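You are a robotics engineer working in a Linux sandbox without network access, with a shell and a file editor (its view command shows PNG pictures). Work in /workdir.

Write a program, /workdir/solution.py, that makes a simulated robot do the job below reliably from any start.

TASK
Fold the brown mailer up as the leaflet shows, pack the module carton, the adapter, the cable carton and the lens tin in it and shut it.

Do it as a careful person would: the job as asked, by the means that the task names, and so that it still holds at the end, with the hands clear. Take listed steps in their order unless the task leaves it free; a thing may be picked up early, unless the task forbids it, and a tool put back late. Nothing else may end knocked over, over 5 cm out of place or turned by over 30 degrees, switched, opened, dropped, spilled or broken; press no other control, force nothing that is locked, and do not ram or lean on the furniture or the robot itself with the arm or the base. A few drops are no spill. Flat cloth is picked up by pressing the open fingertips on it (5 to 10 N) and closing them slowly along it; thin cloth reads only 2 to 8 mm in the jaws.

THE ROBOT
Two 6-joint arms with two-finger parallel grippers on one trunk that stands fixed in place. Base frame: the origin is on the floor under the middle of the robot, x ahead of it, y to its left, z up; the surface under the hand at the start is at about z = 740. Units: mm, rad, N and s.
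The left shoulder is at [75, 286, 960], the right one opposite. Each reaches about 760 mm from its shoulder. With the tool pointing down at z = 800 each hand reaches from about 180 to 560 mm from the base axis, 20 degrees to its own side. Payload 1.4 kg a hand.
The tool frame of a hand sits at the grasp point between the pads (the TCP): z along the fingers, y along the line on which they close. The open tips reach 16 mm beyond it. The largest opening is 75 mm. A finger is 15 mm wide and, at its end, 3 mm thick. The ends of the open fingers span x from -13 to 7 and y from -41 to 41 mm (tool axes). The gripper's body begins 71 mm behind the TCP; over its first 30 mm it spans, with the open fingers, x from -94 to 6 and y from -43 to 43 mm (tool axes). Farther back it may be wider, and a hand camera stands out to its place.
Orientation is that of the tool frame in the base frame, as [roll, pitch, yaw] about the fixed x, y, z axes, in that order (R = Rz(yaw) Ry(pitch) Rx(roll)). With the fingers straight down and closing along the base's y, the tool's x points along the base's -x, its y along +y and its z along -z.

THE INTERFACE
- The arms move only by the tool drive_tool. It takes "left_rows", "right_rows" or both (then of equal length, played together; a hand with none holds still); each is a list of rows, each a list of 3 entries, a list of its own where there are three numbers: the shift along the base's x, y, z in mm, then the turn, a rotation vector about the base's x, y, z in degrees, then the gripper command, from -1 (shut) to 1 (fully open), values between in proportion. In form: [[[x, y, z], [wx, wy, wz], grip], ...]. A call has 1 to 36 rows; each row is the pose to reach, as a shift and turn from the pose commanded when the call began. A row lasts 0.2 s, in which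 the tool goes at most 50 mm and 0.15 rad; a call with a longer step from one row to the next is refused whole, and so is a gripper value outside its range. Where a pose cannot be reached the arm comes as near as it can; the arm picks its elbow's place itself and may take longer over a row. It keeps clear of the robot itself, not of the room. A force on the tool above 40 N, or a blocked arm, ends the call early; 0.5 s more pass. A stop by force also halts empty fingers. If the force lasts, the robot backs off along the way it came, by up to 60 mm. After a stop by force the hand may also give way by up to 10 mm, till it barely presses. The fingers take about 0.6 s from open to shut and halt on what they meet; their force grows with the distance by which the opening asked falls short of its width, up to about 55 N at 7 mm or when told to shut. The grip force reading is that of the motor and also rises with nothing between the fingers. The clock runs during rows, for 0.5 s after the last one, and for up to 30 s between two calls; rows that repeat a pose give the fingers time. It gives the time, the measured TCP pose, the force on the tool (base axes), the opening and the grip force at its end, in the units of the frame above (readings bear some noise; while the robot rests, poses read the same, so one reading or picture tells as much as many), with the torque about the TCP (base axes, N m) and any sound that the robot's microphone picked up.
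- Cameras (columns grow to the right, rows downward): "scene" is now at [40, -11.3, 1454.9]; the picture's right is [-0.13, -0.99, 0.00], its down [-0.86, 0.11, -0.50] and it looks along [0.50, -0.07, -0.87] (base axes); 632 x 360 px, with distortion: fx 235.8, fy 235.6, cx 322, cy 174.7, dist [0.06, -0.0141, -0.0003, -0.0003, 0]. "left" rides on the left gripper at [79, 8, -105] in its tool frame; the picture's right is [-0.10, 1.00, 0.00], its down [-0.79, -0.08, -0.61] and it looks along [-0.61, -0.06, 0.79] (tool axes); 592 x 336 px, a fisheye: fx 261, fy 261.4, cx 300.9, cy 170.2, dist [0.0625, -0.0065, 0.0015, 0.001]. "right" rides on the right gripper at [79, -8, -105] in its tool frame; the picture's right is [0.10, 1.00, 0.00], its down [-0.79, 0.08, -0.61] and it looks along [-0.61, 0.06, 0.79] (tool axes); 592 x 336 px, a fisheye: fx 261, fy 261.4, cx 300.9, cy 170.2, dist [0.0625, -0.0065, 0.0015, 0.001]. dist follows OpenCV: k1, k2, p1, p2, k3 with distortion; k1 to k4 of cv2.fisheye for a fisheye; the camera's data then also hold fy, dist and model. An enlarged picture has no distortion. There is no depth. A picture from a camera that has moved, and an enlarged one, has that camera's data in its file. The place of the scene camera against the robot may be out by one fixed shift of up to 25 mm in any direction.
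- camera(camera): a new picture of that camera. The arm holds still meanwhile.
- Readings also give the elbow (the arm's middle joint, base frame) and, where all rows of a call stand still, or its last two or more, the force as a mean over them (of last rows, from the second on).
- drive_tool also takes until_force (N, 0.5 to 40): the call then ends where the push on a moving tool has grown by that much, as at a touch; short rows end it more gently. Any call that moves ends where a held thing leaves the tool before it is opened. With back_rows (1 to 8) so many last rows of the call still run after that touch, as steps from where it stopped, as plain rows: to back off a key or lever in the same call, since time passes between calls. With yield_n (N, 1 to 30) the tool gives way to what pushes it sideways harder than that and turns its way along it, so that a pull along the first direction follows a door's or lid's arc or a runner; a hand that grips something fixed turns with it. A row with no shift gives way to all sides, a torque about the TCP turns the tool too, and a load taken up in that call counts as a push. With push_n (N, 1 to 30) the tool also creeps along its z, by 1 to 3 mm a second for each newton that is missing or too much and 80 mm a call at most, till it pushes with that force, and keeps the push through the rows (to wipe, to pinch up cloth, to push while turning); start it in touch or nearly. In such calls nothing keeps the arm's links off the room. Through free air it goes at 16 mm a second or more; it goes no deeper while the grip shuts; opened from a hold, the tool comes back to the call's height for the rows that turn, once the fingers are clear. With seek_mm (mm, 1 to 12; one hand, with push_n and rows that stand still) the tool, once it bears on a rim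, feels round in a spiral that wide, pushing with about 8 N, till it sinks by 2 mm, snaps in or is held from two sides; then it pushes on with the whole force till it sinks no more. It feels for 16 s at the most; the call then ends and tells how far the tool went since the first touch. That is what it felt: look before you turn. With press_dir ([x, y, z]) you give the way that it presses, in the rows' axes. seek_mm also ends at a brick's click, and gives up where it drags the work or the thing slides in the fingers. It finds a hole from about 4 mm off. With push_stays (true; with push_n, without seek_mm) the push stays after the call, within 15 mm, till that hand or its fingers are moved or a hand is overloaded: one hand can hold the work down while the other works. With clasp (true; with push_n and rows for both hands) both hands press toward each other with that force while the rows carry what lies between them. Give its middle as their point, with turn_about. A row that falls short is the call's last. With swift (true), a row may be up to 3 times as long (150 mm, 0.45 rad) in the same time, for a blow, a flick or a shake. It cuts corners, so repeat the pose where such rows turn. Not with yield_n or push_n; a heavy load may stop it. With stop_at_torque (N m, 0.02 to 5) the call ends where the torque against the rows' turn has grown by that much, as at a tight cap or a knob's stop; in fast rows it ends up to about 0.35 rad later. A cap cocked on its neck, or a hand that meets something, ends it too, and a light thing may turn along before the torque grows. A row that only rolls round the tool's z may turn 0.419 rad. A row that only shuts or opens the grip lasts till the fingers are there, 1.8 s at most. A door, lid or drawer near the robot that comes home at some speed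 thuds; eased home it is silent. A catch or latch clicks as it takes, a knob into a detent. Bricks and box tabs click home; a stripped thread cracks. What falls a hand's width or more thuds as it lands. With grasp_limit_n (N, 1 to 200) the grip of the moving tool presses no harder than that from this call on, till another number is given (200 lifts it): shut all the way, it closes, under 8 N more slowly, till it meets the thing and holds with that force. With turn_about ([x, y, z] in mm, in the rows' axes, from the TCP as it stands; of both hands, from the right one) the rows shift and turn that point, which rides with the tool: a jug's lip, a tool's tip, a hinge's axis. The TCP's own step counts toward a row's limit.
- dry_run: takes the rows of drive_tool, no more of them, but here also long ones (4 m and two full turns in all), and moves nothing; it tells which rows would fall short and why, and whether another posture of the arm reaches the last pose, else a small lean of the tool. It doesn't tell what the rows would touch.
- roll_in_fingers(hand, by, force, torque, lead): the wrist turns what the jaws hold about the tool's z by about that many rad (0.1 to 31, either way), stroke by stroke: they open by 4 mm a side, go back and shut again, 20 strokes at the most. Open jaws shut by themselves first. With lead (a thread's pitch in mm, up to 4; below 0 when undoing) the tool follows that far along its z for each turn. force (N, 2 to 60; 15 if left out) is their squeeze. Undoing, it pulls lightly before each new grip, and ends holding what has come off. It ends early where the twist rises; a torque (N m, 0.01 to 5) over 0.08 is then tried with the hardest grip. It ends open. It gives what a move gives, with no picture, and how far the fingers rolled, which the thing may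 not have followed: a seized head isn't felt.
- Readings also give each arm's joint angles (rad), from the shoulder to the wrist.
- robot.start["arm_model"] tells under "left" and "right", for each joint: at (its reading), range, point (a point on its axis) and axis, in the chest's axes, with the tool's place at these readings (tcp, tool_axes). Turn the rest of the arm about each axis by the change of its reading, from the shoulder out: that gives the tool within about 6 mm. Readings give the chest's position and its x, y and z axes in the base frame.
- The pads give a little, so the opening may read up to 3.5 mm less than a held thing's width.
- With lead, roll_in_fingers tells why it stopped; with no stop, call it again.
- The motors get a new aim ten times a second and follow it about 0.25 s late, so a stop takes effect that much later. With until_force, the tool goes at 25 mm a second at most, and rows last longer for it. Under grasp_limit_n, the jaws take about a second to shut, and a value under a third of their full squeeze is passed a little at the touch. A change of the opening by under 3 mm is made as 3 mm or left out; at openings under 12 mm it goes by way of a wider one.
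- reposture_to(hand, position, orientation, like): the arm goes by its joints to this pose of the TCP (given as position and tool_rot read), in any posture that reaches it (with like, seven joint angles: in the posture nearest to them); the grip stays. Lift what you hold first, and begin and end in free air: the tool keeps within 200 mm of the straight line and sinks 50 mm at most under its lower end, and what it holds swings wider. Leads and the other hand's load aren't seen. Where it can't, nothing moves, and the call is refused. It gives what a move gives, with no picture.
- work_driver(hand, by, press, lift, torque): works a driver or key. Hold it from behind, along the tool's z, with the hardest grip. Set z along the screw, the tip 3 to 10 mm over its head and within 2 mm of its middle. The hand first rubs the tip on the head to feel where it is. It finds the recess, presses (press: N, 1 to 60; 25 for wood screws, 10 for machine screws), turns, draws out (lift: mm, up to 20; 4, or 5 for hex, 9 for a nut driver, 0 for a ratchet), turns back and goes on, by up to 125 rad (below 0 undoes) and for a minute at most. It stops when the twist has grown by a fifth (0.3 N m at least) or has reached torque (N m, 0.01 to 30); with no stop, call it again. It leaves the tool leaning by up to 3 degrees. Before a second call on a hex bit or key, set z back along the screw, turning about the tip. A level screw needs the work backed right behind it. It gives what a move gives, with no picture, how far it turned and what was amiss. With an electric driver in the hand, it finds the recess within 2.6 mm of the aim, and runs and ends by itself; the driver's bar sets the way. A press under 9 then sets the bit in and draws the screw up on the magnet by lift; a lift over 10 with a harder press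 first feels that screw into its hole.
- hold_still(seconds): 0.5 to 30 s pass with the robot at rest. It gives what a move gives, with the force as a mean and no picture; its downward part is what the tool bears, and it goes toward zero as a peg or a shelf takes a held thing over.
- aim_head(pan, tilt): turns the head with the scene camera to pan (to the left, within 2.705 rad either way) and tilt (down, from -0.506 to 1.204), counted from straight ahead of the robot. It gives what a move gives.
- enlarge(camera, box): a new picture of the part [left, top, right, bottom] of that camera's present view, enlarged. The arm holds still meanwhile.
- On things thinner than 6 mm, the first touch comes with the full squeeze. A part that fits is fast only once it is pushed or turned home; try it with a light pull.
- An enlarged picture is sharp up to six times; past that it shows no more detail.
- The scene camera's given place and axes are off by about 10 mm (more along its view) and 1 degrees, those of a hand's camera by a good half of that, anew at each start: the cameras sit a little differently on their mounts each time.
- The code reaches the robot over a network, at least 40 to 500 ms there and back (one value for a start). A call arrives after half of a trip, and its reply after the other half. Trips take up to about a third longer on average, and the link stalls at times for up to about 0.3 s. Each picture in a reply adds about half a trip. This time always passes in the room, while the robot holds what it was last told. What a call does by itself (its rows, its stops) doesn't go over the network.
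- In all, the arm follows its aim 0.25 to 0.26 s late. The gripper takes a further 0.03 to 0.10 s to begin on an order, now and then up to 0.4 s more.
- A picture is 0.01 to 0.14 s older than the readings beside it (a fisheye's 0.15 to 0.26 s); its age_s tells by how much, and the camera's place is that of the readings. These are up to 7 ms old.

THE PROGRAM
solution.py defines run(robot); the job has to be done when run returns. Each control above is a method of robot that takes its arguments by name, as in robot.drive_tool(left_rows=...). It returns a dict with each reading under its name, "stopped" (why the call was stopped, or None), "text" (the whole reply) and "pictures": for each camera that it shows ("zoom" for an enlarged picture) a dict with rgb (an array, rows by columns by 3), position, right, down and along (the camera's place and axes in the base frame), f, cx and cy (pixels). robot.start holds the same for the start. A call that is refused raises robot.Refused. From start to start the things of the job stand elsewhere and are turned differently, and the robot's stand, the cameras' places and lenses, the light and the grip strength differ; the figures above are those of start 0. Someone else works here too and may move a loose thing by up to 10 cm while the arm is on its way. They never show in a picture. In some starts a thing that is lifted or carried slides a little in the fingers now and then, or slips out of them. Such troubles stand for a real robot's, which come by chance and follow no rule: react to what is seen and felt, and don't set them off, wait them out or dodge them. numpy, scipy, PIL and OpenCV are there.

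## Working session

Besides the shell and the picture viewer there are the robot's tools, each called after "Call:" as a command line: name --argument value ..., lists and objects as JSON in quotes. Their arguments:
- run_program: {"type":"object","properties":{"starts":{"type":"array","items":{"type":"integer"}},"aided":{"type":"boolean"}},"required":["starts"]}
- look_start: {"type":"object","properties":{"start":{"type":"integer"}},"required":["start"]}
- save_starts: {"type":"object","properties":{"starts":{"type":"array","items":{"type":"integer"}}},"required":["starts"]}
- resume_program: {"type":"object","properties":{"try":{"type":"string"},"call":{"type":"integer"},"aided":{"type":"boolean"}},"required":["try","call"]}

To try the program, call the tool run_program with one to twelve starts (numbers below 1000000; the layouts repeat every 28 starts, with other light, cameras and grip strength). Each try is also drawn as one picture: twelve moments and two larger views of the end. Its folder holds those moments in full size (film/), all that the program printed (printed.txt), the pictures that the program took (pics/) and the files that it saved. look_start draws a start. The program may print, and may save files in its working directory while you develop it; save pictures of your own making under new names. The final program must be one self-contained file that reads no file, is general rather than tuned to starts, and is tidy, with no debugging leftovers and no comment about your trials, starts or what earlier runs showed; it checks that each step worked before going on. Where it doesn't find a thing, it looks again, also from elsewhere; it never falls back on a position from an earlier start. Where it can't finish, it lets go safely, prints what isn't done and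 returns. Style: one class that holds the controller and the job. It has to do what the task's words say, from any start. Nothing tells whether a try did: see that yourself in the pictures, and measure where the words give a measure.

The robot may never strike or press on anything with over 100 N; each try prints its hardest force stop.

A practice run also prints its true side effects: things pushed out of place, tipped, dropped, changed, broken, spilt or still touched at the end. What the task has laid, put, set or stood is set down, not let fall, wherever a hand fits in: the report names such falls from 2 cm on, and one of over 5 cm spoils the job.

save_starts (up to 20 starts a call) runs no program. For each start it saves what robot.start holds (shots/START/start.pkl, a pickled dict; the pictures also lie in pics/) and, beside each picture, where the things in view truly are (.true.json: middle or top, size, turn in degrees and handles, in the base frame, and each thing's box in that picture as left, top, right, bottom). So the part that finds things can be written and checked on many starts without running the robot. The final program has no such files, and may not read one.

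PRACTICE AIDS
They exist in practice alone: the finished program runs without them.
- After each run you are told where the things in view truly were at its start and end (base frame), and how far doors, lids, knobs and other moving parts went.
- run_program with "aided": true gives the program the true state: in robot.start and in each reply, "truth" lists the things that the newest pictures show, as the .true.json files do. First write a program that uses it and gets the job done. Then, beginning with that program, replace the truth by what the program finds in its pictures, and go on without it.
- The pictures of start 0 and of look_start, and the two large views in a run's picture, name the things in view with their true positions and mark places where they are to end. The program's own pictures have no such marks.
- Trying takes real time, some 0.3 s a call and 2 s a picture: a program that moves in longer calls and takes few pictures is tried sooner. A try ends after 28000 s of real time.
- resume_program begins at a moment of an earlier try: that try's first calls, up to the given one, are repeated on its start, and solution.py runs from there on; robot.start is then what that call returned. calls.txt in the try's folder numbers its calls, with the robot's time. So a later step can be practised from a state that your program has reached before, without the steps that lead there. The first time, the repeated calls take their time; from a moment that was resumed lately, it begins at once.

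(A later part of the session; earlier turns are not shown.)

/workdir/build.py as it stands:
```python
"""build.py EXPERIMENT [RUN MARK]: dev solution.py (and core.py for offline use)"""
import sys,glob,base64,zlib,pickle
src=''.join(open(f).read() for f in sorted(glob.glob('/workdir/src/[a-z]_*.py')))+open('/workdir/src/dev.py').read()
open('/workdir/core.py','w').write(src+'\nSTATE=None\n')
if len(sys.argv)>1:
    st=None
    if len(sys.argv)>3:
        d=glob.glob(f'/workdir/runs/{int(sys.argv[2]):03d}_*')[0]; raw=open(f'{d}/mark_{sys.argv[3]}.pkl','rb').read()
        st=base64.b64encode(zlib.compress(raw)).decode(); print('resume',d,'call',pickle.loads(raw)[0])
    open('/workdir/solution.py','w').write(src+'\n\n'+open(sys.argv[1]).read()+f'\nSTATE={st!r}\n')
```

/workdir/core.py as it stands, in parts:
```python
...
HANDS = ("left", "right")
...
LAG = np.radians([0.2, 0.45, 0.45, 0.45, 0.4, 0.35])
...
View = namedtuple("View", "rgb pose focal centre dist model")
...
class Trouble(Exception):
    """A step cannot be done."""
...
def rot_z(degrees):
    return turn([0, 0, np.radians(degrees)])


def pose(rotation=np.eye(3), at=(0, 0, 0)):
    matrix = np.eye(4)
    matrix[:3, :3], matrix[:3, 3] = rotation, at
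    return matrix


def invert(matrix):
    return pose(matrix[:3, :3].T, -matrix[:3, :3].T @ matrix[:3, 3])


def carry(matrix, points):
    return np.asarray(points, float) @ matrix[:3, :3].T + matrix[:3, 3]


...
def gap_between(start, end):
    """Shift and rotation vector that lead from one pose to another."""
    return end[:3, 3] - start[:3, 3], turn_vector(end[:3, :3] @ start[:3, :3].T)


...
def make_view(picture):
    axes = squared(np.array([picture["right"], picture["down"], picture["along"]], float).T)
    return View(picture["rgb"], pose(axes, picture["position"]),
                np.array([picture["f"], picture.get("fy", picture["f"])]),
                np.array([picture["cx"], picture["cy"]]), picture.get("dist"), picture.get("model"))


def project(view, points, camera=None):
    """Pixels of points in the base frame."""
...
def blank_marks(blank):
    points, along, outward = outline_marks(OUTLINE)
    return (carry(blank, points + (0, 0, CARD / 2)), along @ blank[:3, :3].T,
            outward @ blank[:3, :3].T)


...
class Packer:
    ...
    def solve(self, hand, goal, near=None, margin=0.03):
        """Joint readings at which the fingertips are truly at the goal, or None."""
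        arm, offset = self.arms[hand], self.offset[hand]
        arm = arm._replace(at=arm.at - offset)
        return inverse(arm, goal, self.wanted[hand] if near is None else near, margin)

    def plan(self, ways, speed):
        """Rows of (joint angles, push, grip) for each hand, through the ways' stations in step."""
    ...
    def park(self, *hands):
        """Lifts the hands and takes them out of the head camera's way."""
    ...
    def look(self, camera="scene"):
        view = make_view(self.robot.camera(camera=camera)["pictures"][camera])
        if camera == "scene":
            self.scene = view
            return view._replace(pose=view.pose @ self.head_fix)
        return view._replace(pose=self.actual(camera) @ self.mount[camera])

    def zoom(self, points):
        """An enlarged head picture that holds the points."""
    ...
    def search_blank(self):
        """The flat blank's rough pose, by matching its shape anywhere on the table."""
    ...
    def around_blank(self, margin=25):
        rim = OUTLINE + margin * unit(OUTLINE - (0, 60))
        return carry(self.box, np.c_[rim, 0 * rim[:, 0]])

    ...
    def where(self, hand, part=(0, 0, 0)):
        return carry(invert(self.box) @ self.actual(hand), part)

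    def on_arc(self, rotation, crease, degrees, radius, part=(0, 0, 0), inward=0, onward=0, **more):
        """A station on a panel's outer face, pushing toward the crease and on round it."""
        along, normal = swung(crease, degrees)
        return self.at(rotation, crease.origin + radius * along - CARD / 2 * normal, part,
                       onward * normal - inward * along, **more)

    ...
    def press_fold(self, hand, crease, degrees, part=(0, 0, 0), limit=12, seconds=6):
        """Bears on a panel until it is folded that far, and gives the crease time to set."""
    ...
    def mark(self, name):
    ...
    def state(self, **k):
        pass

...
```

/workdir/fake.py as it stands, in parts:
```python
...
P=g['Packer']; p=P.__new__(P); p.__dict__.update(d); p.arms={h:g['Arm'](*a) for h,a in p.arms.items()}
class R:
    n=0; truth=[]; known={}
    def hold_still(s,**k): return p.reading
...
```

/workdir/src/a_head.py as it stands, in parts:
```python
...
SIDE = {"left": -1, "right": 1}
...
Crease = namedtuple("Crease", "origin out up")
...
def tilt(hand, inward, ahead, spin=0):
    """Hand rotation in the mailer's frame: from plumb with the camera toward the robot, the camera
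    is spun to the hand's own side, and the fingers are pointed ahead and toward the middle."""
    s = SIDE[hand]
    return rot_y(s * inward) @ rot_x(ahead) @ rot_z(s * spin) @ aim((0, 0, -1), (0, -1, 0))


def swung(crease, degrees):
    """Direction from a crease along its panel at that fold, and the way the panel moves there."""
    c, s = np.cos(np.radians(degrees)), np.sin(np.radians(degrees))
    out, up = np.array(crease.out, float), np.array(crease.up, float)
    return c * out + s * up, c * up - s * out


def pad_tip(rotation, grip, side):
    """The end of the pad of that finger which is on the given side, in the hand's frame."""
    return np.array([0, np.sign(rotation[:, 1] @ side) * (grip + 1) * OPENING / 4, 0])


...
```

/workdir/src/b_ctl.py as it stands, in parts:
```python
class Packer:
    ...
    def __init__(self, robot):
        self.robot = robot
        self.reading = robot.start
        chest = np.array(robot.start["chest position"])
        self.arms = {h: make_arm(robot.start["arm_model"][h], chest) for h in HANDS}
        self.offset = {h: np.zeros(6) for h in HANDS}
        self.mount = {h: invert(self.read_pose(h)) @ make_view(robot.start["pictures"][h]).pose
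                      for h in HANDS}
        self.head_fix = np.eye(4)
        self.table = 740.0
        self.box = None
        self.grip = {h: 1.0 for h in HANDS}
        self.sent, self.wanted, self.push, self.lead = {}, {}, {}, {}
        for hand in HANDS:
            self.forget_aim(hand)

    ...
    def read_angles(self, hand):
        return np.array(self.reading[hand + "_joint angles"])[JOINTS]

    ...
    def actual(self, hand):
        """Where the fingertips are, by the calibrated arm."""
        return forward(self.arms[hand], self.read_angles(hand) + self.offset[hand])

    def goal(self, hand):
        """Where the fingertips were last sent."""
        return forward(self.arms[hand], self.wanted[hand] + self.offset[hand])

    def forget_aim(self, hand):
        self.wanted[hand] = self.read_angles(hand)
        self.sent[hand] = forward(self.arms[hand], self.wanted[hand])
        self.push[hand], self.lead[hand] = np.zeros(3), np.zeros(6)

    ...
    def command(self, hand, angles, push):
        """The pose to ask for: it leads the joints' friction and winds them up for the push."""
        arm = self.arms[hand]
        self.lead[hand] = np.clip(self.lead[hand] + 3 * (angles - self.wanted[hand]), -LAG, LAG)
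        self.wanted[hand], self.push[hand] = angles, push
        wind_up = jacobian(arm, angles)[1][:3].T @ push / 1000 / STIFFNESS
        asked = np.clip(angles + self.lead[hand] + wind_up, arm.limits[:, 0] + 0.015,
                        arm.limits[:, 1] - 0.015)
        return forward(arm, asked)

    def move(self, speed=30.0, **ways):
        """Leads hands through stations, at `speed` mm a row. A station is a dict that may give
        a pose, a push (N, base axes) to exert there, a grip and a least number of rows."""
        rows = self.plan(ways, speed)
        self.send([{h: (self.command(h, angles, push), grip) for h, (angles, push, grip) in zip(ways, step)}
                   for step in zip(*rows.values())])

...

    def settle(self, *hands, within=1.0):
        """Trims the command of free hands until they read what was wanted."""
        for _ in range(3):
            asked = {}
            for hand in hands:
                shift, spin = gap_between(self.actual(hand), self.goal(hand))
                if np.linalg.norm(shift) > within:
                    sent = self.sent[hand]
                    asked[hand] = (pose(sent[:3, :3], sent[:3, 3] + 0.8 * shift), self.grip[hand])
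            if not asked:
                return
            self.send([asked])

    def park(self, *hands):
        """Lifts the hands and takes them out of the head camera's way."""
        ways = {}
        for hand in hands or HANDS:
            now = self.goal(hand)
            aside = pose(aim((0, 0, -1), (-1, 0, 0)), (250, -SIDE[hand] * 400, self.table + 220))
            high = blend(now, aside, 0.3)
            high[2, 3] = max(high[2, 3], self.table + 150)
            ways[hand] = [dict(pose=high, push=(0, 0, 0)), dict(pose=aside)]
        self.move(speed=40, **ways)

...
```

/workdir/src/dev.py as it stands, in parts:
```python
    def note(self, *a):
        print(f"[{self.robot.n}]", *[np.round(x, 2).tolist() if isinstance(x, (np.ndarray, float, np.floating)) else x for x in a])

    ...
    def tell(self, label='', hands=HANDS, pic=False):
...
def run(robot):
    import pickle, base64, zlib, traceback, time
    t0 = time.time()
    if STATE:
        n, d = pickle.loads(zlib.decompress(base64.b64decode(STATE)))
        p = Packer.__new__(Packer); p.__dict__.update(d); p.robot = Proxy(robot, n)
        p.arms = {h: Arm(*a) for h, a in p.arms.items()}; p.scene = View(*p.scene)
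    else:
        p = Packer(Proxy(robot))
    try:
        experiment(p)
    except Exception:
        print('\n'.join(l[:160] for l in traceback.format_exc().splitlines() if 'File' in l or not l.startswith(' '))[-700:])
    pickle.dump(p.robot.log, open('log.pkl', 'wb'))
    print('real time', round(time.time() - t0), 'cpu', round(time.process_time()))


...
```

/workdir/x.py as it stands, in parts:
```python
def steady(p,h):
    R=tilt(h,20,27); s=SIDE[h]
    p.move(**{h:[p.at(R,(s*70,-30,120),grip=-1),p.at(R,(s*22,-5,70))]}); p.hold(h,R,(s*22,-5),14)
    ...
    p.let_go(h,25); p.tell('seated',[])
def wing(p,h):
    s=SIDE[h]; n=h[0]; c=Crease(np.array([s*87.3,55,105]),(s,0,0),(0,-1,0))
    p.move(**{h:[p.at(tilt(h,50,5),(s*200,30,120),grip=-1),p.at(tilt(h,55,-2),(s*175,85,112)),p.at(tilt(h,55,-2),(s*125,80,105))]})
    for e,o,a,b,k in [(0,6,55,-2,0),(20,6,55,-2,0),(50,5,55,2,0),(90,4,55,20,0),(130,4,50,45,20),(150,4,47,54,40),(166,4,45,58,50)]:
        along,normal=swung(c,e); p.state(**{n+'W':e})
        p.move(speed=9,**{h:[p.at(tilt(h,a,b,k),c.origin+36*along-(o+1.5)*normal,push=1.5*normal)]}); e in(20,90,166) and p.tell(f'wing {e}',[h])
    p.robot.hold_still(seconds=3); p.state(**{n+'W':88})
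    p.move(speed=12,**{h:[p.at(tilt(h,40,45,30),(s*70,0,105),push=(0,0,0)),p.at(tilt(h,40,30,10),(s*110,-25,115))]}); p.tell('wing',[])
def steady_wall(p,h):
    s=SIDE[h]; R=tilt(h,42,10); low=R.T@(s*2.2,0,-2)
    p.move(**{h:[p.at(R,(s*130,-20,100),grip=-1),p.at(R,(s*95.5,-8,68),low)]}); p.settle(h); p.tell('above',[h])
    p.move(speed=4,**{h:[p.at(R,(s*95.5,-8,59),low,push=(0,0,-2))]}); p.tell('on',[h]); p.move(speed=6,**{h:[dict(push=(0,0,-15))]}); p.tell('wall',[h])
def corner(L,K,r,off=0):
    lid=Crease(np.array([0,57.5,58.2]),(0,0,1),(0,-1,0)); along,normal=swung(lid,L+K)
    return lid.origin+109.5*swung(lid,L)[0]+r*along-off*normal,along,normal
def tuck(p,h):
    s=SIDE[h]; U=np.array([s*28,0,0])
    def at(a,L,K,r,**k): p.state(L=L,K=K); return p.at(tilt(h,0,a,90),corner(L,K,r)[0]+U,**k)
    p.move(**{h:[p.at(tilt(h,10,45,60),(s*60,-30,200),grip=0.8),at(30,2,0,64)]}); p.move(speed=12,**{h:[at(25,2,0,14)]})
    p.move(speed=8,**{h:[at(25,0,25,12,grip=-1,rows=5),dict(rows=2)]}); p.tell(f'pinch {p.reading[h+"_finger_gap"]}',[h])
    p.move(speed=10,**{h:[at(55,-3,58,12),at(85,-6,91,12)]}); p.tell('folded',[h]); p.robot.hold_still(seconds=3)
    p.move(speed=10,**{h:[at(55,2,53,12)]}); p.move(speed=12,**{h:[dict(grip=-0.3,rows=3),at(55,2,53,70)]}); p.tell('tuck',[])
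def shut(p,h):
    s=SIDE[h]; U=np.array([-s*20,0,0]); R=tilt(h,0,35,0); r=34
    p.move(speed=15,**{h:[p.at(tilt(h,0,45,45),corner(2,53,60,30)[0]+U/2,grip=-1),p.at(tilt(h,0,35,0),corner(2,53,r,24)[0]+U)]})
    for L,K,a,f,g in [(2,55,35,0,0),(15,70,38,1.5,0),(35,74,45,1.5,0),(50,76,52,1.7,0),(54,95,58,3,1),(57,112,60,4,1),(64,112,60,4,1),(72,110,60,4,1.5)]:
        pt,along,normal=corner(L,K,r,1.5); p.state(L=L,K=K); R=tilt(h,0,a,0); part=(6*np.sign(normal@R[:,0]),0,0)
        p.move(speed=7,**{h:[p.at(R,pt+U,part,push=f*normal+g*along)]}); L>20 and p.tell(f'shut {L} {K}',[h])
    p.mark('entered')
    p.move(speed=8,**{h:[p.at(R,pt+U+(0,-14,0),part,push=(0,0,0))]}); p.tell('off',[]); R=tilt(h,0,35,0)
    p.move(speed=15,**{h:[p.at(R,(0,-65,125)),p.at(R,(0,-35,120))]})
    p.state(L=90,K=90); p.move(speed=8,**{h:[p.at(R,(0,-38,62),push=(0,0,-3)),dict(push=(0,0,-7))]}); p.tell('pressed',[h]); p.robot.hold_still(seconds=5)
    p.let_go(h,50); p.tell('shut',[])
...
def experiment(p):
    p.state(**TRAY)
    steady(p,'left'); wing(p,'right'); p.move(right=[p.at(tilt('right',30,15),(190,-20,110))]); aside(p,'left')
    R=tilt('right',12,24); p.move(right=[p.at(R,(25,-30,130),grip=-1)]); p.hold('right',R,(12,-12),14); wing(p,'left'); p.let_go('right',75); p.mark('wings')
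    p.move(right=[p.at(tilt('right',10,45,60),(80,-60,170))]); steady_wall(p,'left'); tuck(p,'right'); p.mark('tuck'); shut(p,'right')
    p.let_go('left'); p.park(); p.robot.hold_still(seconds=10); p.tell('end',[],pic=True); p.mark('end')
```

```bash
cd /workdir && python3 - <<'E'
s=open('src/b_ctl.py').read()
s=s.replace("self.sent, self.wanted, self.push, self.lead = {}, {}, {}, {}","self.sent, self.wanted, self.push, self.lead, self.bias = {}, {}, {}, {}, {}")
s=s.replace("self.push[hand], self.lead[hand] = np.zeros(3), np.zeros(6)","self.push[hand], self.lead[hand], self.bias[hand] = np.zeros(3), np.zeros(6), np.zeros(6)")
s=s.replace("""        self.lead[hand] = np.clip(self.lead[hand] + 3 * (angles - self.wanted[hand]), -LAG, LAG)
""","""        change = angles - self.wanted[hand]
        self.lead[hand] = np.clip(self.lead[hand] + 3 * change, -LAG, LAG)
        self.bias[hand] = self.bias[hand] * np.exp(-np.abs(change).max() / 0.8)
""")
s=s.replace("""np.clip(angles + self.lead[hand] + wind_up, arm.limits[:, 0] + 0.015,
                        arm.limits[:, 1] - 0.015)""","""np.clip(angles + self.lead[hand] + self.bias[hand] + wind_up,
                        arm.limits[:, 0] + 0.015, arm.limits[:, 1] - 0.015)""")
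a=s.index("    def settle"); b=s.index("    def park")
s=s[:a]+'''    def settle(self, hand, within=1.2):
        """Trims the command of a free hand, for the moves to come too, till it is where it was sent."""
        for _ in range(4):
            if np.linalg.norm(gap_between(self.actual(hand), self.goal(hand))[0]) < within:
                return
            error = np.clip(self.wanted[hand] - self.read_angles(hand), -0.02, 0.02)
            self.note('   settle', np.degrees(error), np.linalg.norm(gap_between(self.actual(hand), self.goal(hand))[0]))
            self.bias[hand] = self.bias[hand] + 0.8 * error
            self.lead[hand] = np.clip(self.lead[hand] + 3 * error, -LAG, LAG)
            self.move(**{hand: [dict(rows=2)]})

'''+s[b:]
open('src/b_ctl.py','w').write(s)
s=open('src/dev.py').read()
s=s.replace("p.scene = View(*p.scene)","p.scene = View(*p.scene); p.__dict__.setdefault('bias', {h: np.zeros(6) for h in HANDS})")
open('src/dev.py','w').write(s)
s=open('fake.py').read()
s=s.replace("class R:","p.__dict__.setdefault('bias',{h:np.zeros(6) for h in g3.HANDS})\nclass R:")
open('fake.py','w').write(s)
for f in('x.py','x1.py'):
    s=open(f).read()
    s=s.replace("p.tell('wall',[h])","p.tell('wall',[h])\n    if p.where(h)[2]<52: raise Trouble('off the wall')")
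    open(f,'w').write(s)
E
python3 build.py x1.py 46 wings && python3 fake.py
```

```text
resume /workdir/runs/046_start4 call 255
ok 25
```

Call:
resume_program --try "runs/046_start4" --call 255 --aided true

```text
start 4: the program ran to its end; ended at 609 s after 33 calls; force stops 0; side effects: none; picture: runs/048_start4/film.png
truly, at the start (base frame, mm): brown mailer middle [469.0, -13.0, 741.0], turned -95.0 degrees; module carton middle [560.0, 412.0, 752.0], turned -91.0 degrees; brown mailer inside top [473.0, -14.0, 743.0], turned -95.0 degrees; adapter middle [460.0, 298.0, 749.0], turned -128.0 degrees; cable carton middle [516.0, -383.0, 748.0], turned 75.0 degrees; lens tin middle [606.0, -279.0, 750.0], turned -121.0 degrees; brown mailer left front ear middle [395.0, 113.0, 741.0], turned to -0.0 degrees (shut 90.0, open 0.0); brown mailer left inner wall middle [486.0, 177.0, 741.0], turned to 0.0 degrees (shut 90.0, open 0.0); brown mailer left wall top middle [483.0, 146.0, 741.0], turned to 0.0 degrees (shut 90.0, open 0.0); brown mailer left outer wall middle [480.0, 114.0, 741.0], turned to -0.0 degrees (shut 90.0, open 0.0); brown mailer front wall middle [384.0, -6.0, 741.0], turned to 0.0 degrees (shut 90.0, open 0.0); brown mailer left back ear middle [563.0, 98.0, 741.0], turned to 0.0 degrees (shut 90.0, open 0.0); brown mailer back wall middle [554.0, -21.0, 741.0], turned to -0.0 degrees (shut 90.0, open 0.0); brown mailer right front ear middle [374.0, -125.0, 741.0], turned to -0.0 degrees (shut 90.0, open 0.0); brown mailer left lid wing middle [648.0, 79.0, 741.0], turned to 0.0 degrees (shut 90.0, open 0.0); brown mailer right inner wall middle [451.0, -204.0, 741.0], turned to 0.0 degrees (shut 90.0, open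 0.0)
truly, at the end (base frame, mm): brown mailer middle [419.0, -17.0, 741.0], turned -89.0 degrees; module carton middle [560.0, 412.0, 752.0], turned -91.0 degrees; brown mailer inside top [423.0, -17.0, 743.0], turned -89.0 degrees; adapter middle [460.0, 298.0, 749.0], turned -128.0 degrees; cable carton middle [516.0, -383.0, 748.0], turned 75.0 degrees; lens tin middle [606.0, -279.0, 750.0], turned -121.0 degrees; power lead middle [455.0, 507.0, 742.0]; power lead middle [455.0, 602.0, 742.0]; brown mailer right lid wing middle [447.0, -104.0, 852.0], turned to 87.2 degrees (shut 90.0, open 0.0); brown mailer right wall top middle [420.0, -112.0, 800.0], turned to 88.4 degrees (shut 90.0, open 0.0); brown mailer right outer wall middle [420.0, -115.0, 771.0], turned to 89.5 degrees (shut 90.0, open 0.0); brown mailer right inner wall middle [420.0, -108.0, 771.0], turned to 91.0 degrees (shut 90.0, open 0.0); brown mailer left lid wing middle [446.0, 76.0, 852.0], turned to 76.8 degrees (shut 90.0, open 0.0); power plug middle [569.0, 483.0, 746.0], turned -90.0 degrees; brown mailer left wall top middle [418.0, 79.0, 799.0], turned to 94.5 degrees (shut 90.0, open 0.0); brown mailer left front ear middle [387.0, 78.0, 769.0], turned to 89.5 degrees (shut 90.0, open 0.0)
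truly, parts that move: brown mailer left front ear turns from 90 (shut) to 0 (open) degrees: -0 at the start, -0 to 90 on the way, 89.5 at the end; brown mailer left inner wall turns from 90 (shut) to 0 (open) degrees: 0 at the start, 0 to 95.4 on the way, 85.8 at the end; brown mailer left wall top turns from 90 (shut) to 0 (open) degrees: 0 at the start, 0 to 94.6 on the way, 94.5 at the end; brown mailer left outer wall turns from 90 (shut) to 0 (open) degrees: -0 at the start, -0 to 90.4 on the way, 89.6 at the end; brown mailer front wall turns from 90 (shut) to 0 (open) degrees: 0 at the start, 0 to 89.8 on the way, 89.8 at the end; brown mailer left back ear turns from 90 (shut) to 0 (open) degrees: 0 at the start, 0 to 0 on the way, 0 at the end; brown mailer back wall turns from 90 (shut) to 0 (open) degrees: -0 at the start, -0 to 91.3 on the way, 90.7 at the end; brown mailer right front ear turns from 90 (shut) to 0 (open) degrees: -0 at the start, -0 to 89.5 on the way, 89.5 at the end
[257]    settle [0.05, -0.47, 0.74, -1.15, -1.15, 1.15] 6.68
[258]    settle [-0.07, 0.05, -0.3, -1.07, -0.14, 0.5] 6.23
[259]    settle [0.16, 0.28, 0.45, -0.67, 0.26, 0.16] 3.88
[260]    settle [-0.07, 0.16, -1.04, 0.65, -0.2, 0.16] 5.11
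[261] above: L=4 | l at[-94,-8,71] err[-1,0,1] F[-1,-2,0]
[262] on:  | l at[-96,-10,60] err[-2,-2,-1] F[-1,-1,3]
[263] wall:  | l at[-97,-10,57] err[-4,-2,-4] F[0,-2,16]
[266] pinch 2.2: K=16 L=7 | r at[27,49,174] err[-1,-4,-5] F[-2,0,1]
[267] folded: K=85 L=2 | r at[27,56,168] err[-1,-1,0] F[-3,1,4]
[270] tuck: B=90 F=90 K=47 L=6 lI=95 lO=90 lT=84 lW=77 lfe=90 rW=87 box[419,-16,741] -89 t0
MARK tuck call 270 clock 561.6
[274] shut 35 74: K=73 L=24 lI=92 lT=88 | r at[-25,-17,160] err[-5,17,17] F[-1,3,5]
[275] shut 50 76: K=51 L=7 lI=86 lT=95 | r at[-22,-44,117] err[-2,8,2] F[-1,0,0]
[276] shut 54 95: K=49 | r at[-14,-54,83] err[6,-1,-6] F[0,0,2]
[277] shut 57 112:  | r at[-14,-38,80] err[6,7,0] F[1,-1,1]
[278] shut 64 112:  | r at[-15,-39,70] err[5,9,3] F[0,-1,1]
[279] shut 72 110:  | r at[-16,-39,60] err[4,11,7] F[1,0,2]
MARK entered call 279 clock 578.2
[280] off: B=91 F=89 L=7 lI=86 lO=90 lT=95 lW=77 lfe=90 rT=88 rfe=90 box[419,-16,741] -90 t0
[282] pressed:  | r at[5,-48,52] err[5,-10,-10] F[-1,0,5]
[284] shut: F=90 K=48 L=7 lI=86 lO=90 lT=95 lW=77 lfe=90 rT=88 rW=87
[288] end: lT=94 lW=77 rI=91 rO=90 rT=88 rW=87 rfe=90 box[419,-17,741] -89 t0
MARK end call 288 clock 597.7
real time 67 cpu 1
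```

```bash
cd /workdir && python3 - <<'E'
s=open('src/a_head.py').read()
s=s.replace('''def pad_tip(''','''def tip_corner(rotation, direction):
    """The point of the shut fingers' end that is foremost in a direction, in the hand's frame."""
    return np.clip(5 * np.asarray(direction, float) @ rotation, -1, 1) * (6, 3, 0)


def pad_tip(''')
open('src/a_head.py','w').write(s)
s=open('src/b_ctl.py').read()
s=s.replace("            self.note('   settle', np.degrees(error), np.linalg.norm(gap_between(self.actual(hand), self.goal(hand))[0]))\n","")
open('src/b_ctl.py','w').write(s)
s=open('x.py').read()
a=s.index("def wing"); b=s.index("def steady_wall")
s=s[:a]+'''def wing(p,h):
    s=SIDE[h]; n=h[0]; c=Crease(np.array([s*87.3,56,102]),(s,0,0),(0,-1,0))
    p.move(**{h:[p.at(tilt(h,50,5),(s*200,30,120),grip=-1),p.at(tilt(h,55,-2),(s*175,85,110)),p.at(tilt(h,55,-2),(s*125,80,102))]})
    way=[]
    for e,a,b,k in [(0,55,-2,0),(20,55,-2,0),(50,55,2,0),(90,55,20,0),(130,50,45,20),(150,47,54,40),(172,45,58,50)]:
        R=tilt(h,a,b,k); part=tip_corner(R,swung(c,e)[1]); way.append(p.on_arc(R,c,e,34,part,0,1.5))
    p.state(**{n+'W':172}); p.move(speed=9,**{h:way}); p.tell('wing',[h])
    got=p.press_fold(h,c,174,part,limit=5,seconds=3); p.tell(f'felt {got:.0f}',[h]); p.state(**{n+'W':95})
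    p.move(speed=12,**{h:[p.at(tilt(h,40,45,30),(s*66,0,105),push=(0,0,0)),p.at(tilt(h,40,30,10),(s*110,-25,115))]}); p.tell('wing',[])
'''+s[b:]
s=s.replace("L>20 and p.tell","L>10 and p.tell").replace("corner(2,53,60,30)","corner(5,48,60,30)").replace("corner(2,53,r,24)","corner(5,48,r,24)").replace("r=34\n","r=32\n").replace("(2,55,35,0,0)","(5,50,35,0,0)").replace("at(55,2,53,12)","at(50,4,46,12)").replace("at(55,2,53,70)","at(50,4,46,70)")
open('x.py','w').write(s)
E
python3 build.py x.py 45 end && python3 fake.py
```

```text
resume /workdir/runs/045_start4 call 225
[0]    short 2.0 1.5
[0]    short 2.0 1.5
ok 41
```

Call:
resume_program --try "runs/045_start4" --call 225 --aided true

```text
start 4: the program ran to its end; ended at 603 s after 53 calls; force stops 0; side effects: none; picture: runs/049_start4/film.png
truly, at the start (base frame, mm): brown mailer middle [469.0, -13.0, 741.0], turned -95.0 degrees; module carton middle [560.0, 412.0, 752.0], turned -91.0 degrees; brown mailer inside top [473.0, -14.0, 743.0], turned -95.0 degrees; adapter middle [460.0, 298.0, 749.0], turned -128.0 degrees; cable carton middle [516.0, -383.0, 748.0], turned 75.0 degrees; lens tin middle [606.0, -279.0, 750.0], turned -121.0 degrees; brown mailer left front ear middle [395.0, 113.0, 741.0], turned to -0.0 degrees (shut 90.0, open 0.0); brown mailer left inner wall middle [486.0, 177.0, 741.0], turned to 0.0 degrees (shut 90.0, open 0.0); brown mailer left wall top middle [483.0, 146.0, 741.0], turned to 0.0 degrees (shut 90.0, open 0.0); brown mailer left outer wall middle [480.0, 114.0, 741.0], turned to -0.0 degrees (shut 90.0, open 0.0); brown mailer front wall middle [384.0, -6.0, 741.0], turned to 0.0 degrees (shut 90.0, open 0.0); brown mailer left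 back ear middle [563.0, 98.0, 741.0], turned to 0.0 degrees (shut 90.0, open 0.0); brown mailer back wall middle [554.0, -21.0, 741.0], turned to -0.0 degrees (shut 90.0, open 0.0); brown mailer right front ear middle [374.0, -125.0, 741.0], turned to -0.0 degrees (shut 90.0, open 0.0); brown mailer left lid wing middle [648.0, 79.0, 741.0], turned to 0.0 degrees (shut 90.0, open 0.0); brown mailer right inner wall middle [451.0, -204.0, 741.0], turned to 0.0 degrees (shut 90.0, open 0.0)
truly, at the end (base frame, mm): brown mailer middle [420.0, -17.0, 742.0], turned -89.0 degrees; module carton middle [560.0, 412.0, 752.0], turned -91.0 degrees; brown mailer inside top [424.0, -17.0, 743.0], turned -89.0 degrees; adapter middle [460.0, 298.0, 749.0], turned -128.0 degrees; cable carton middle [516.0, -383.0, 748.0], turned 75.0 degrees; lens tin middle [606.0, -279.0, 750.0], turned -121.0 degrees; power lead middle [455.0, 507.0, 742.0]; power lead middle [455.0, 602.0, 742.0]; brown mailer right lid wing middle [452.0, -115.0, 852.0], turned to 57.3 degrees (shut 90.0, open 0.0); brown mailer right wall top middle [422.0, -112.0, 799.0], turned to 94.9 degrees (shut 90.0, open 0.0); brown mailer right outer wall middle [422.0, -115.0, 771.0], turned to 89.6 degrees (shut 90.0, open 0.0); brown mailer right inner wall middle [422.0, -109.0, 770.0], turned to 85.3 degrees (shut 90.0, open 0.0); power plug middle [569.0, 483.0, 746.0], turned -90.0 degrees; brown mailer left lid wing middle [445.0, 71.0, 852.0], turned to 89.2 degrees (shut 90.0, open 0.0); brown mailer left wall top middle [419.0, 78.0, 800.0], turned to 84.2 degrees (shut 90.0, open 0.0); brown mailer left outer wall middle [419.0, 82.0, 771.0], turned to 89.5 degrees (shut 90.0, open 0.0)
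truly, parts that move: brown mailer left front ear turns from 90 (shut) to 0 (open) degrees: -0 at the start, -0 to -0 on the way, -0 at the end; brown mailer left inner wall turns from 90 (shut) to 0 (open) degrees: 0 at the start, 0 to 95.4 on the way, 95 at the end; brown mailer left wall top turns from 90 (shut) to 0 (open) degrees: 0 at the start, 0 to 84.2 on the way, 84.2 at the end; brown mailer left outer wall turns from 90 (shut) to 0 (open) degrees: -0 at the start, -0 to 90.4 on the way, 89.5 at the end; brown mailer front wall turns from 90 (shut) to 0 (open) degrees: 0 at the start, 0 to 89.6 on the way, 89.6 at the end; brown mailer left back ear turns from 90 (shut) to 0 (open) degrees: 0 at the start, 0 to 0 on the way, 0 at the end; brown mailer back wall turns from 90 (shut) to 0 (open) degrees: -0 at the start, -0 to 91.3 on the way, 90.7 at the end; brown mailer right front ear turns from 90 (shut) to 0 (open) degrees: -0 at the start, -0 to -0 on the way, -0 at the end
[230] wing: rW=105 box[419,-16,741] -90 t0 | r at[87,66,109] err[35,20,12] F[10,-2,4]
[230]    short 248.06 1.5
[231]    short 249.15 4.0
[232]    short 251.52 6.5
[233] felt -79:  box[420,-15,741] -89 t0 | r at[87,70,110] err[35,24,13] F[6,-2,-1]
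[234] wing: B=91 F=90 L=6 lI=95 lO=90 lT=84 rI=91 rO=90 rT=89 rW=61
[242] wing: B=88 L=1 lW=138 | l at[-70,43,87] err[-18,-4,-9] F[-2,-2,0]
[242]    short 22.26 1.5
[243]    short -3.4 4.0
[244] felt 177: L=-1 lW=156 | l at[-65,51,98] err[-13,4,2] F[-1,-4,0]
[245] wing: B=89 F=90 L=3 lI=95 lO=90 lT=84 lW=89 rI=91 rO=90 rT=89
MARK wings call 246 clock 526.4
[251] above:  | l at[-94,-7,71] err[0,1,1] F[0,-1,-1]
[252] on:  | l at[-95,-10,59] err[-2,-2,-2] F[-1,-3,3]
[253] wall:  | l at[-97,-10,56] err[-3,-2,-5] F[-1,0,19]
[256] pinch 2.2: K=16 L=7 | r at[28,49,175] err[0,-4,-4] F[0,0,1]
[257] folded: K=85 L=2 | r at[28,56,169] err[0,-1,1] F[1,-1,2]
[260] tuck: B=90 F=90 K=42 L=6 lI=95 lO=90 lT=84 lW=89 rT=88 rW=61
MARK tuck call 260 clock 555.6
[263] shut 15 70: K=55 L=17 box[420,-16,741] -89 t0 | r at[-21,8,177] err[-1,6,5] F[-4,4,3]
[264] shut 35 74: K=72 L=26 rT=93 rW=59 | r at[-23,-17,158] err[-3,15,15] F[-1,3,3]
[265] shut 50 76: K=49 L=8 rT=95 rW=57 box[420,-16,742] -89 t0 | r at[-19,-46,115] err[1,4,-1] F[4,-1,1]
[266] shut 54 95: rI=85 box[420,-16,741] -89 t0 | r at[-13,-54,83] err[7,-2,-8] F[0,1,1]
[267] shut 57 112:  | r at[-14,-38,81] err[6,6,0] F[-4,2,-1]
[268] shut 64 112:  | r at[-17,-38,73] err[3,10,3] F[-1,-1,2]
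[269] shut 72 110:  | r at[-17,-40,61] err[3,10,6] F[0,0,1]
MARK entered call 269 clock 571.9
[270] off: B=91 F=89 L=8 lI=95 lO=90 lT=84 lW=89 rI=85 rO=90 rT=95
[272] pressed:  | r at[4,-48,52] err[4,-9,-10] F[1,-1,6]
[274] shut: B=91 F=90 K=47 L=8 lI=95 lO=90 lT=84 lW=89 rT=95 rW=57
[278] end: lO=90 lT=84 lW=89 rI=85 rO=90 rT=95 rW=57 box[420,-17,742] -89 t0
MARK end call 278 clock 591.4
real time 109 cpu 1
```

```bash
cd /workdir && python3 - <<'E'
s=open('x.py').read()
a=s.index("def wing"); b=s.index("def steady_wall")
s=s[:a]+'''def wing(p,h):
    s=SIDE[h]; n=h[0]; c=Crease(np.array([s*87.3,56,108]),(s,0,0),(0,-1,0))
    p.move(**{h:[p.at(tilt(h,50,5),(s*200,30,120),grip=-1),p.at(tilt(h,55,-2),(s*175,85,112)),p.at(tilt(h,55,-2),(s*125,80,108))]})
    for part in ([(0,55,-2,0,1.5),(20,55,-2,0,2.5),(50,55,2,0,2.5),(90,55,20,0,2.5)],[(130,50,45,20,2.5)],[(150,47,54,40,2.5),(172,45,58,50,2.5)],[(176,45,58,50,4)]):
        way=[]
        for e,a,b,k,f in part:
            R=tilt(h,a,b,k); way.append(p.on_arc(R,c,e,37,tip_corner(R,swung(c,e)[1]),-0.4,f))
        p.state(**{n+'W':e}); p.move(speed=8,**{h:way}); p.tell(f'wing {e}',[h])
    p.robot.hold_still(seconds=3); p.state(**{n+'W':95})
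    p.move(speed=12,**{h:[p.at(tilt(h,40,45,30),(s*64,0,108),push=(0,0,0)),p.at(tilt(h,40,30,10),(s*110,-25,115))]}); p.tell('wing',[])
'''+s[b:]
s=s.replace("p.mark('wings')\n","p.mark('wings')\n    if p.robot.truth and min(p.robot.known['lW'],p.robot.known['rW'])<87: return\n").replace("; p.tell('above',[h])","").replace("; p.tell('on',[h])","")
open('x.py','w').write(s)
E
python3 build.py x.py 45 end && python3 fake.py
```

```text
resume /workdir/runs/045_start4 call 225
ok 47
```

Call:
resume_program --try "runs/045_start4" --call 225 --aided true

```text
start 4: the program ran to its end; ended at 542 s after 32 calls; force stops 0; side effects: none; picture: runs/050_start4/film.png
truly, at the start (base frame, mm): brown mailer middle [469.0, -13.0, 741.0], turned -95.0 degrees; module carton middle [560.0, 412.0, 752.0], turned -91.0 degrees; brown mailer inside top [473.0, -14.0, 743.0], turned -95.0 degrees; adapter middle [460.0, 298.0, 749.0], turned -128.0 degrees; cable carton middle [516.0, -383.0, 748.0], turned 75.0 degrees; lens tin middle [606.0, -279.0, 750.0], turned -121.0 degrees; brown mailer left front ear middle [395.0, 113.0, 741.0], turned to -0.0 degrees (shut 90.0, open 0.0); brown mailer left inner wall middle [486.0, 177.0, 741.0], turned to 0.0 degrees (shut 90.0, open 0.0); brown mailer left wall top middle [483.0, 146.0, 741.0], turned to 0.0 degrees (shut 90.0, open 0.0); brown mailer left outer wall middle [480.0, 114.0, 741.0], turned to -0.0 degrees (shut 90.0, open 0.0); brown mailer front wall middle [384.0, -6.0, 741.0], turned to 0.0 degrees (shut 90.0, open 0.0); brown mailer left back ear middle [563.0, 98.0, 741.0], turned to 0.0 degrees (shut 90.0, open 0.0); brown mailer back wall middle [554.0, -21.0, 741.0], turned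 to -0.0 degrees (shut 90.0, open 0.0); brown mailer right front ear middle [374.0, -125.0, 741.0], turned to -0.0 degrees (shut 90.0, open 0.0); brown mailer left lid wing middle [648.0, 79.0, 741.0], turned to 0.0 degrees (shut 90.0, open 0.0); brown mailer right inner wall middle [451.0, -204.0, 741.0], turned to 0.0 degrees (shut 90.0, open 0.0)
truly, at the end (base frame, mm): brown mailer middle [419.0, -16.0, 741.0], turned -90.0 degrees; brown mailer inside top [423.0, -16.0, 743.0], turned -90.0 degrees; adapter middle [460.0, 298.0, 749.0], turned -128.0 degrees; cable carton middle [516.0, -383.0, 748.0], turned 75.0 degrees; lens tin middle [606.0, -279.0, 750.0], turned -121.0 degrees; brown mailer left outer wall middle [418.0, 83.0, 771.0], turned to 89.5 degrees (shut 90.0, open 0.0); brown mailer left inner wall middle [418.0, 76.0, 772.0], turned to 95.3 degrees (shut 90.0, open 0.0); brown mailer left wall top middle [418.0, 79.0, 800.0], turned to 83.9 degrees (shut 90.0, open 0.0); brown mailer right lid wing middle [454.0, -99.0, 855.0], turned to 99.8 degrees (shut 90.0, open 0.0); brown mailer left lid wing middle [453.0, 69.0, 855.0], turned to 95.4 degrees (shut 90.0, open 0.0); brown mailer front wall middle [362.0, -16.0, 770.0], turned to 89.5 degrees (shut 90.0, open 0.0); brown mailer right wall top middle [419.0, -111.0, 800.0], turned to 88.6 degrees (shut 90.0, open 0.0); brown mailer tuck flap middle [473.0, -16.0, 935.0], turned to -1.4 degrees (shut 90.0, open 0.0); brown mailer right front ear middle [388.0, -111.0, 769.0], turned to 89.5 degrees (shut 90.0, open 0.0); brown mailer lid middle [474.0, -16.0, 854.0], turned to 2.5 degrees (shut 90.0, open 0.0); brown mailer right inner wall middle [419.0, -108.0, 771.0], turned to 91.3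 degrees (shut 90.0, open 0.0)
truly, parts that move: brown mailer left front ear turns from 90 (shut) to 0 (open) degrees: -0 at the start, -0 to -0 on the way, -0 at the end; brown mailer left inner wall turns from 90 (shut) to 0 (open) degrees: 0 at the start, 0 to 95.4 on the way, 95.3 at the end; brown mailer left wall top turns from 90 (shut) to 0 (open) degrees: 0 at the start, 0 to 83.9 on the way, 83.9 at the end; brown mailer left outer wall turns from 90 (shut) to 0 (open) degrees: -0 at the start, -0 to 89.5 on the way, 89.5 at the end; brown mailer front wall turns from 90 (shut) to 0 (open) degrees: 0 at the start, 0 to 89.5 on the way, 89.5 at the end; brown mailer left back ear turns from 90 (shut) to 0 (open) degrees: 0 at the start, 0 to 0 on the way, 0 at the end; brown mailer back wall turns from 90 (shut) to 0 (open) degrees: -0 at the start, -0 to 90.8 on the way, 89.1 at the end; brown mailer right front ear turns from 90 (shut) to 0 (open) degrees: -0 at the start, -0 to 89.5 on the way, 89.5 at the end
[230] wing 90: B=91 L=8 rW=79 box[418,-16,741] -90 t0 | r at[94,32,109] err[2,7,3] F[4,6,-1]
[231] wing 130: L=2 rW=128 | r at[63,24,107] err[-2,0,5] F[2,0,-1]
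[232] wing 172: B=89 L=0 rW=169 box[419,-16,741] -90 t0 | r at[47,51,109] err[-2,5,6] F[2,-4,0]
[233] wing 176: L=-2 rW=172 | r at[47,58,114] err[-1,9,12] F[0,-3,1]
[235] wing: B=89 F=89 L=2 lI=95 lO=90 lT=84 rI=91 rO=90 rT=89 rW=100
[243] wing 90: B=90 L=7 lW=75 | l at[-96,21,103] err[-4,-4,-4] F[-2,5,-1]
[244] wing 130: L=3 lW=112 | l at[-71,21,99] err[-6,-2,-3] F[-3,1,3]
[245] wing 172: B=88 L=-1 lW=158 | l at[-55,47,104] err[-6,0,2] F[-3,-5,1]
[246] wing 176: lW=165 | l at[-55,53,108] err[-6,4,6] F[-1,-4,1]
[248] wing: B=89 F=90 L=2 lI=95 lO=90 lT=84 lW=95 rI=91 rO=90 rT=89
MARK wings call 249 clock 529.0
[257] wall:  | l at[-128,-42,1] err[-34,-34,-60] F[0,0,0]
Traceback (most recent call last):
  File "solution.py", line 696, in run
  File "solution.py", line 835, in experiment
  File "solution.py", line 807, in steady_wall
<run_path>.Trouble: off the wall
real time 66 cpu 1
```

```bash
cd /workdir && python3 - <<'E'
s=open('x.py').read()
a=s.index("def steady_wall"); b=s.index("def corner")
s=s[:a]+'''def steady_wall(p,h):
    s=SIDE[h]; R=tilt(h,55,3); g=11/38-1; top=pad_tip(R,g,(0,0,1))
    p.move(**{h:[p.at(R,(s*135,-15,95),grip=g),p.at(R,(s*106,-8,64),top)]}); p.settle(h,2)
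    p.move(speed=4,**{h:[p.at(R,(s*89,-8,64),top)]}); p.tell('beside',[h])
    p.move(speed=4,**{h:[p.at(R,(s*89,-8,59),top,push=(0,0,-3))]}); p.tell('on',[h]); p.move(speed=6,**{h:[dict(push=p.box[:3,:3]@(-s*2,0,-14))]}); p.tell('wall',[h])
    if p.where(h,top)[2]<50: raise Trouble('off the wall')
'''+s[b:]
s=s.replace("; p.tell(f'wing {e}',[h])","")
open('x.py','w').write(s)
a=s.index("    steady(p,'left'); wing"); b=s.index("    p.move(right=[p.at(tilt('right',10,45,60),(80")
open('x1.py','w').write(s[:a]+"    p.state(lW=95,rW=100)\n"+s[b:])
E
python3 build.py x1.py 50 wings && python3 fake.py
```

```text
resume /workdir/runs/050_start4 call 249
ok 26
```

Call:
resume_program --try "runs/050_start4" --call 249 --aided true

```text
start 4: the program ran to its end; ended at 609 s after 34 calls; force stops 0; side effects: none; picture: runs/051_start4/film.png
truly, at the start (base frame, mm): brown mailer middle [469.0, -13.0, 741.0], turned -95.0 degrees; module carton middle [560.0, 412.0, 752.0], turned -91.0 degrees; brown mailer inside top [473.0, -14.0, 743.0], turned -95.0 degrees; adapter middle [460.0, 298.0, 749.0], turned -128.0 degrees; cable carton middle [516.0, -383.0, 748.0], turned 75.0 degrees; lens tin middle [606.0, -279.0, 750.0], turned -121.0 degrees; brown mailer left front ear middle [395.0, 113.0, 741.0], turned to -0.0 degrees (shut 90.0, open 0.0); brown mailer left inner wall middle [486.0, 177.0, 741.0], turned to 0.0 degrees (shut 90.0, open 0.0); brown mailer left wall top middle [483.0, 146.0, 741.0], turned to 0.0 degrees (shut 90.0, open 0.0); brown mailer left outer wall middle [480.0, 114.0, 741.0], turned to -0.0 degrees (shut 90.0, open 0.0); brown mailer front wall middle [384.0, -6.0, 741.0], turned to 0.0 degrees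 (shut 90.0, open 0.0); brown mailer left back ear middle [563.0, 98.0, 741.0], turned to 0.0 degrees (shut 90.0, open 0.0); brown mailer back wall middle [554.0, -21.0, 741.0], turned to -0.0 degrees (shut 90.0, open 0.0); brown mailer right front ear middle [374.0, -125.0, 741.0], turned to -0.0 degrees (shut 90.0, open 0.0); brown mailer left lid wing middle [648.0, 79.0, 741.0], turned to 0.0 degrees (shut 90.0, open 0.0); brown mailer right inner wall middle [451.0, -204.0, 741.0], turned to 0.0 degrees (shut 90.0, open 0.0)
truly, at the end (base frame, mm): brown mailer middle [422.0, -20.0, 741.0], turned -88.0 degrees; module carton middle [560.0, 412.0, 752.0], turned -91.0 degrees; brown mailer inside top [426.0, -20.0, 743.0], turned -88.0 degrees; adapter middle [460.0, 298.0, 749.0], turned -128.0 degrees; cable carton middle [516.0, -383.0, 748.0], turned 75.0 degrees; lens tin middle [606.0, -279.0, 750.0], turned -121.0 degrees; power lead middle [455.0, 507.0, 742.0]; power lead middle [455.0, 602.0, 742.0]; brown mailer right wall top middle [425.0, -115.0, 800.0], turned to 88.4 degrees (shut 90.0, open 0.0); brown mailer right lid wing middle [424.0, -103.0, 817.0], turned to 99.6 degrees (shut 90.0, open 0.0); brown mailer right outer wall middle [425.0, -118.0, 771.0], turned to 89.5 degrees (shut 90.0, open 0.0); brown mailer right inner wall middle [425.0, -111.0, 771.0], turned to 91.0 degrees (shut 90.0, open 0.0); power plug middle [569.0, 483.0, 746.0], turned -90.0 degrees; brown mailer left wall top middle [420.0, 75.0, 800.0], turned to 84.2 degrees (shut 90.0, open 0.0); brown mailer left lid wing middle [420.0, 65.0, 817.0], turned to 95.3 degrees (shut 90.0, open 0.0); brown mailer tuck flap middle [367.0, -21.0, 863.0], turned to 45.6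 degrees (shut 90.0, open 0.0)
truly, parts that move: brown mailer left front ear turns from 90 (shut) to 0 (open) degrees: -0 at the start, -0 to -0 on the way, -0 at the end; brown mailer left inner wall turns from 90 (shut) to 0 (open) degrees: 0 at the start, 0 to 95.4 on the way, 95.1 at the end; brown mailer left wall top turns from 90 (shut) to 0 (open) degrees: 0 at the start, 0 to 84.2 on the way, 84.2 at the end; brown mailer left outer wall turns from 90 (shut) to 0 (open) degrees: -0 at the start, -0 to 90.5 on the way, 89.5 at the end; brown mailer front wall turns from 90 (shut) to 0 (open) degrees: 0 at the start, 0 to 91.3 on the way, 91 at the end; brown mailer left back ear turns from 90 (shut) to 0 (open) degrees: 0 at the start, 0 to 0 on the way, 0 at the end; brown mailer back wall turns from 90 (shut) to 0 (open) degrees: -0 at the start, -0 to 91.3 on the way, 89.4 at the end; brown mailer right front ear turns from 90 (shut) to 0 (open) degrees: -0 at the start, -0 to -0 on the way, -0 at the end
[256] beside:  | l at[-95,-10,59] err[-3,-2,-1] F[-2,1,0]
[257] on:  | l at[-94,-10,55] err[-2,-2,0] F[-1,-2,3]
[258] wall:  | l at[-95,-11,52] err[-3,-3,-3] F[-3,-1,17]
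[261] pinch 3.6: K=14 L=6 | r at[26,50,177] err[-2,-3,-2] F[-2,2,3]
[262] folded: K=82 L=1 | r at[27,55,170] err[-1,-2,2] F[-1,-1,2]
[265] tuck: B=90 F=90 K=43 L=5 lI=95 lO=90 lT=84 lW=95 rT=88 rW=100
MARK tuck call 265 clock 561.7
[268] shut 15 70: K=51 L=17 | r at[-22,9,177] err[-2,7,5] F[-2,3,3]
[269] shut 35 74: K=61 L=34 | r at[-25,-25,152] err[-5,7,9] F[-3,2,4]
[270] shut 50 76: K=65 L=52 | r at[-23,-46,119] err[-3,3,4] F[-1,1,4]
[271] shut 54 95: K=67 L=68 | r at[-23,-57,88] err[-3,-5,-3] F[-1,-3,4]
[272] shut 57 112: K=77 L=74 box[419,-17,741] -90 t0 | r at[-23,-52,78] err[-3,-7,-3] F[-4,-5,3]
[273] shut 64 112: B=88 K=72 L=81 | r at[-24,-54,66] err[-4,-6,-3] F[2,-8,4]
[274] shut 72 110: F=91 K=70 L=84 box[419,-17,741] -89 t0 | r at[-23,-54,60] err[-3,-4,5] F[2,-9,8]
MARK entered call 274 clock 578.0
[275] off: B=90 F=91 K=54 L=84 lI=95 lO=90 lT=84 lW=95 rT=88 rW=100 box[420,-17,741] -89 t0
[277] pressed: K=58 L=86 | r at[-4,-61,53] err[-4,-23,-9] F[3,-7,9]
[279] shut: B=89 F=91 K=52 L=61 lI=95 lO=90 lT=84 lW=95 rT=88 rW=100
[283] end: K=46 lT=84 lW=95 rI=91 rO=90 rT=88 rW=100 box[422,-20,741] -88 t0
MARK end call 283 clock 597.7
real time 75 cpu 1
```

```bash
cd /workdir && cp x.py tmp/x_051.py && cat > x2.py <<'E'
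def experiment(p):
    import pickle
    p.park(); p.reading=p.robot.aim_head(pan=0,tilt=1.0); p.box=p.search_blank(); head=p.zoom(p.around_blank(45))
    rng=np.random.default_rng(1); out=[]; B=pose(rot_z(-90),(p.box[0,3],p.box[1,3]*0.6,p.table)); marks=blank_marks(p.box)[0]
    def pick(h):
        s=SIDE[h]
        for _ in range(3000):
            R=tilt(h,rng.uniform(-10,60),rng.uniform(-12,75),rng.uniform(-50,110))
            G=B@pose(R,(s*rng.uniform(110,230),rng.uniform(-130,60),rng.uniform(50,200)))
            if -R[2,2]<0.25 or carry(G,[(-94,0,-66),(97,0,-122),(-44,0,-175)])[:,2].min()<p.table+55 or s*carry(invert(B)@G,[(-94,0,-66),(97,0,-122),(0,0,0)])[:,0].mean()<95 or (s*carry(invert(B)@G,[(-94,43,-66),(-94,-43,-66),(97,0,-122)])[:,0]).min()<45: continue
            if G[0,3]<300: continue
            v=make_view(p.robot.start['pictures'][h]); px=project(v,marks,G@p.mount[h])
            if ((px>(40,15))&(px<(550,320))).all(1).mean()<0.6: continue
            try:
                if p.solve(h,G,margin=0.15) is None: continue
                rows=p.plan({h:[dict(pose=G)]},30)[h]
            except Trouble: continue
            if min(r[0][2] for r in rows)>0.2 and max(r[0][2] for r in rows)<2.75: return G
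    for i in range(32):
        p.move(**{h:[dict(pose=pick(h),grip=1),dict(rows=2)] for h in HANDS})
        for h in HANDS:
            v=p.look(h); out.append((h,p.read_angles(h),tuple(v),p.lead[h]))
    pickle.dump(dict(views=out,arms={h:tuple(a) for h,a in p.arms.items()},mount=p.mount,box=p.box,head=tuple(head),truth=[t for t in p.robot.start['truth'] if t['name'].startswith('brown')]),open('cal.pkl','wb'))
E
python3 build.py x2.py
```

```text
(no output)
```

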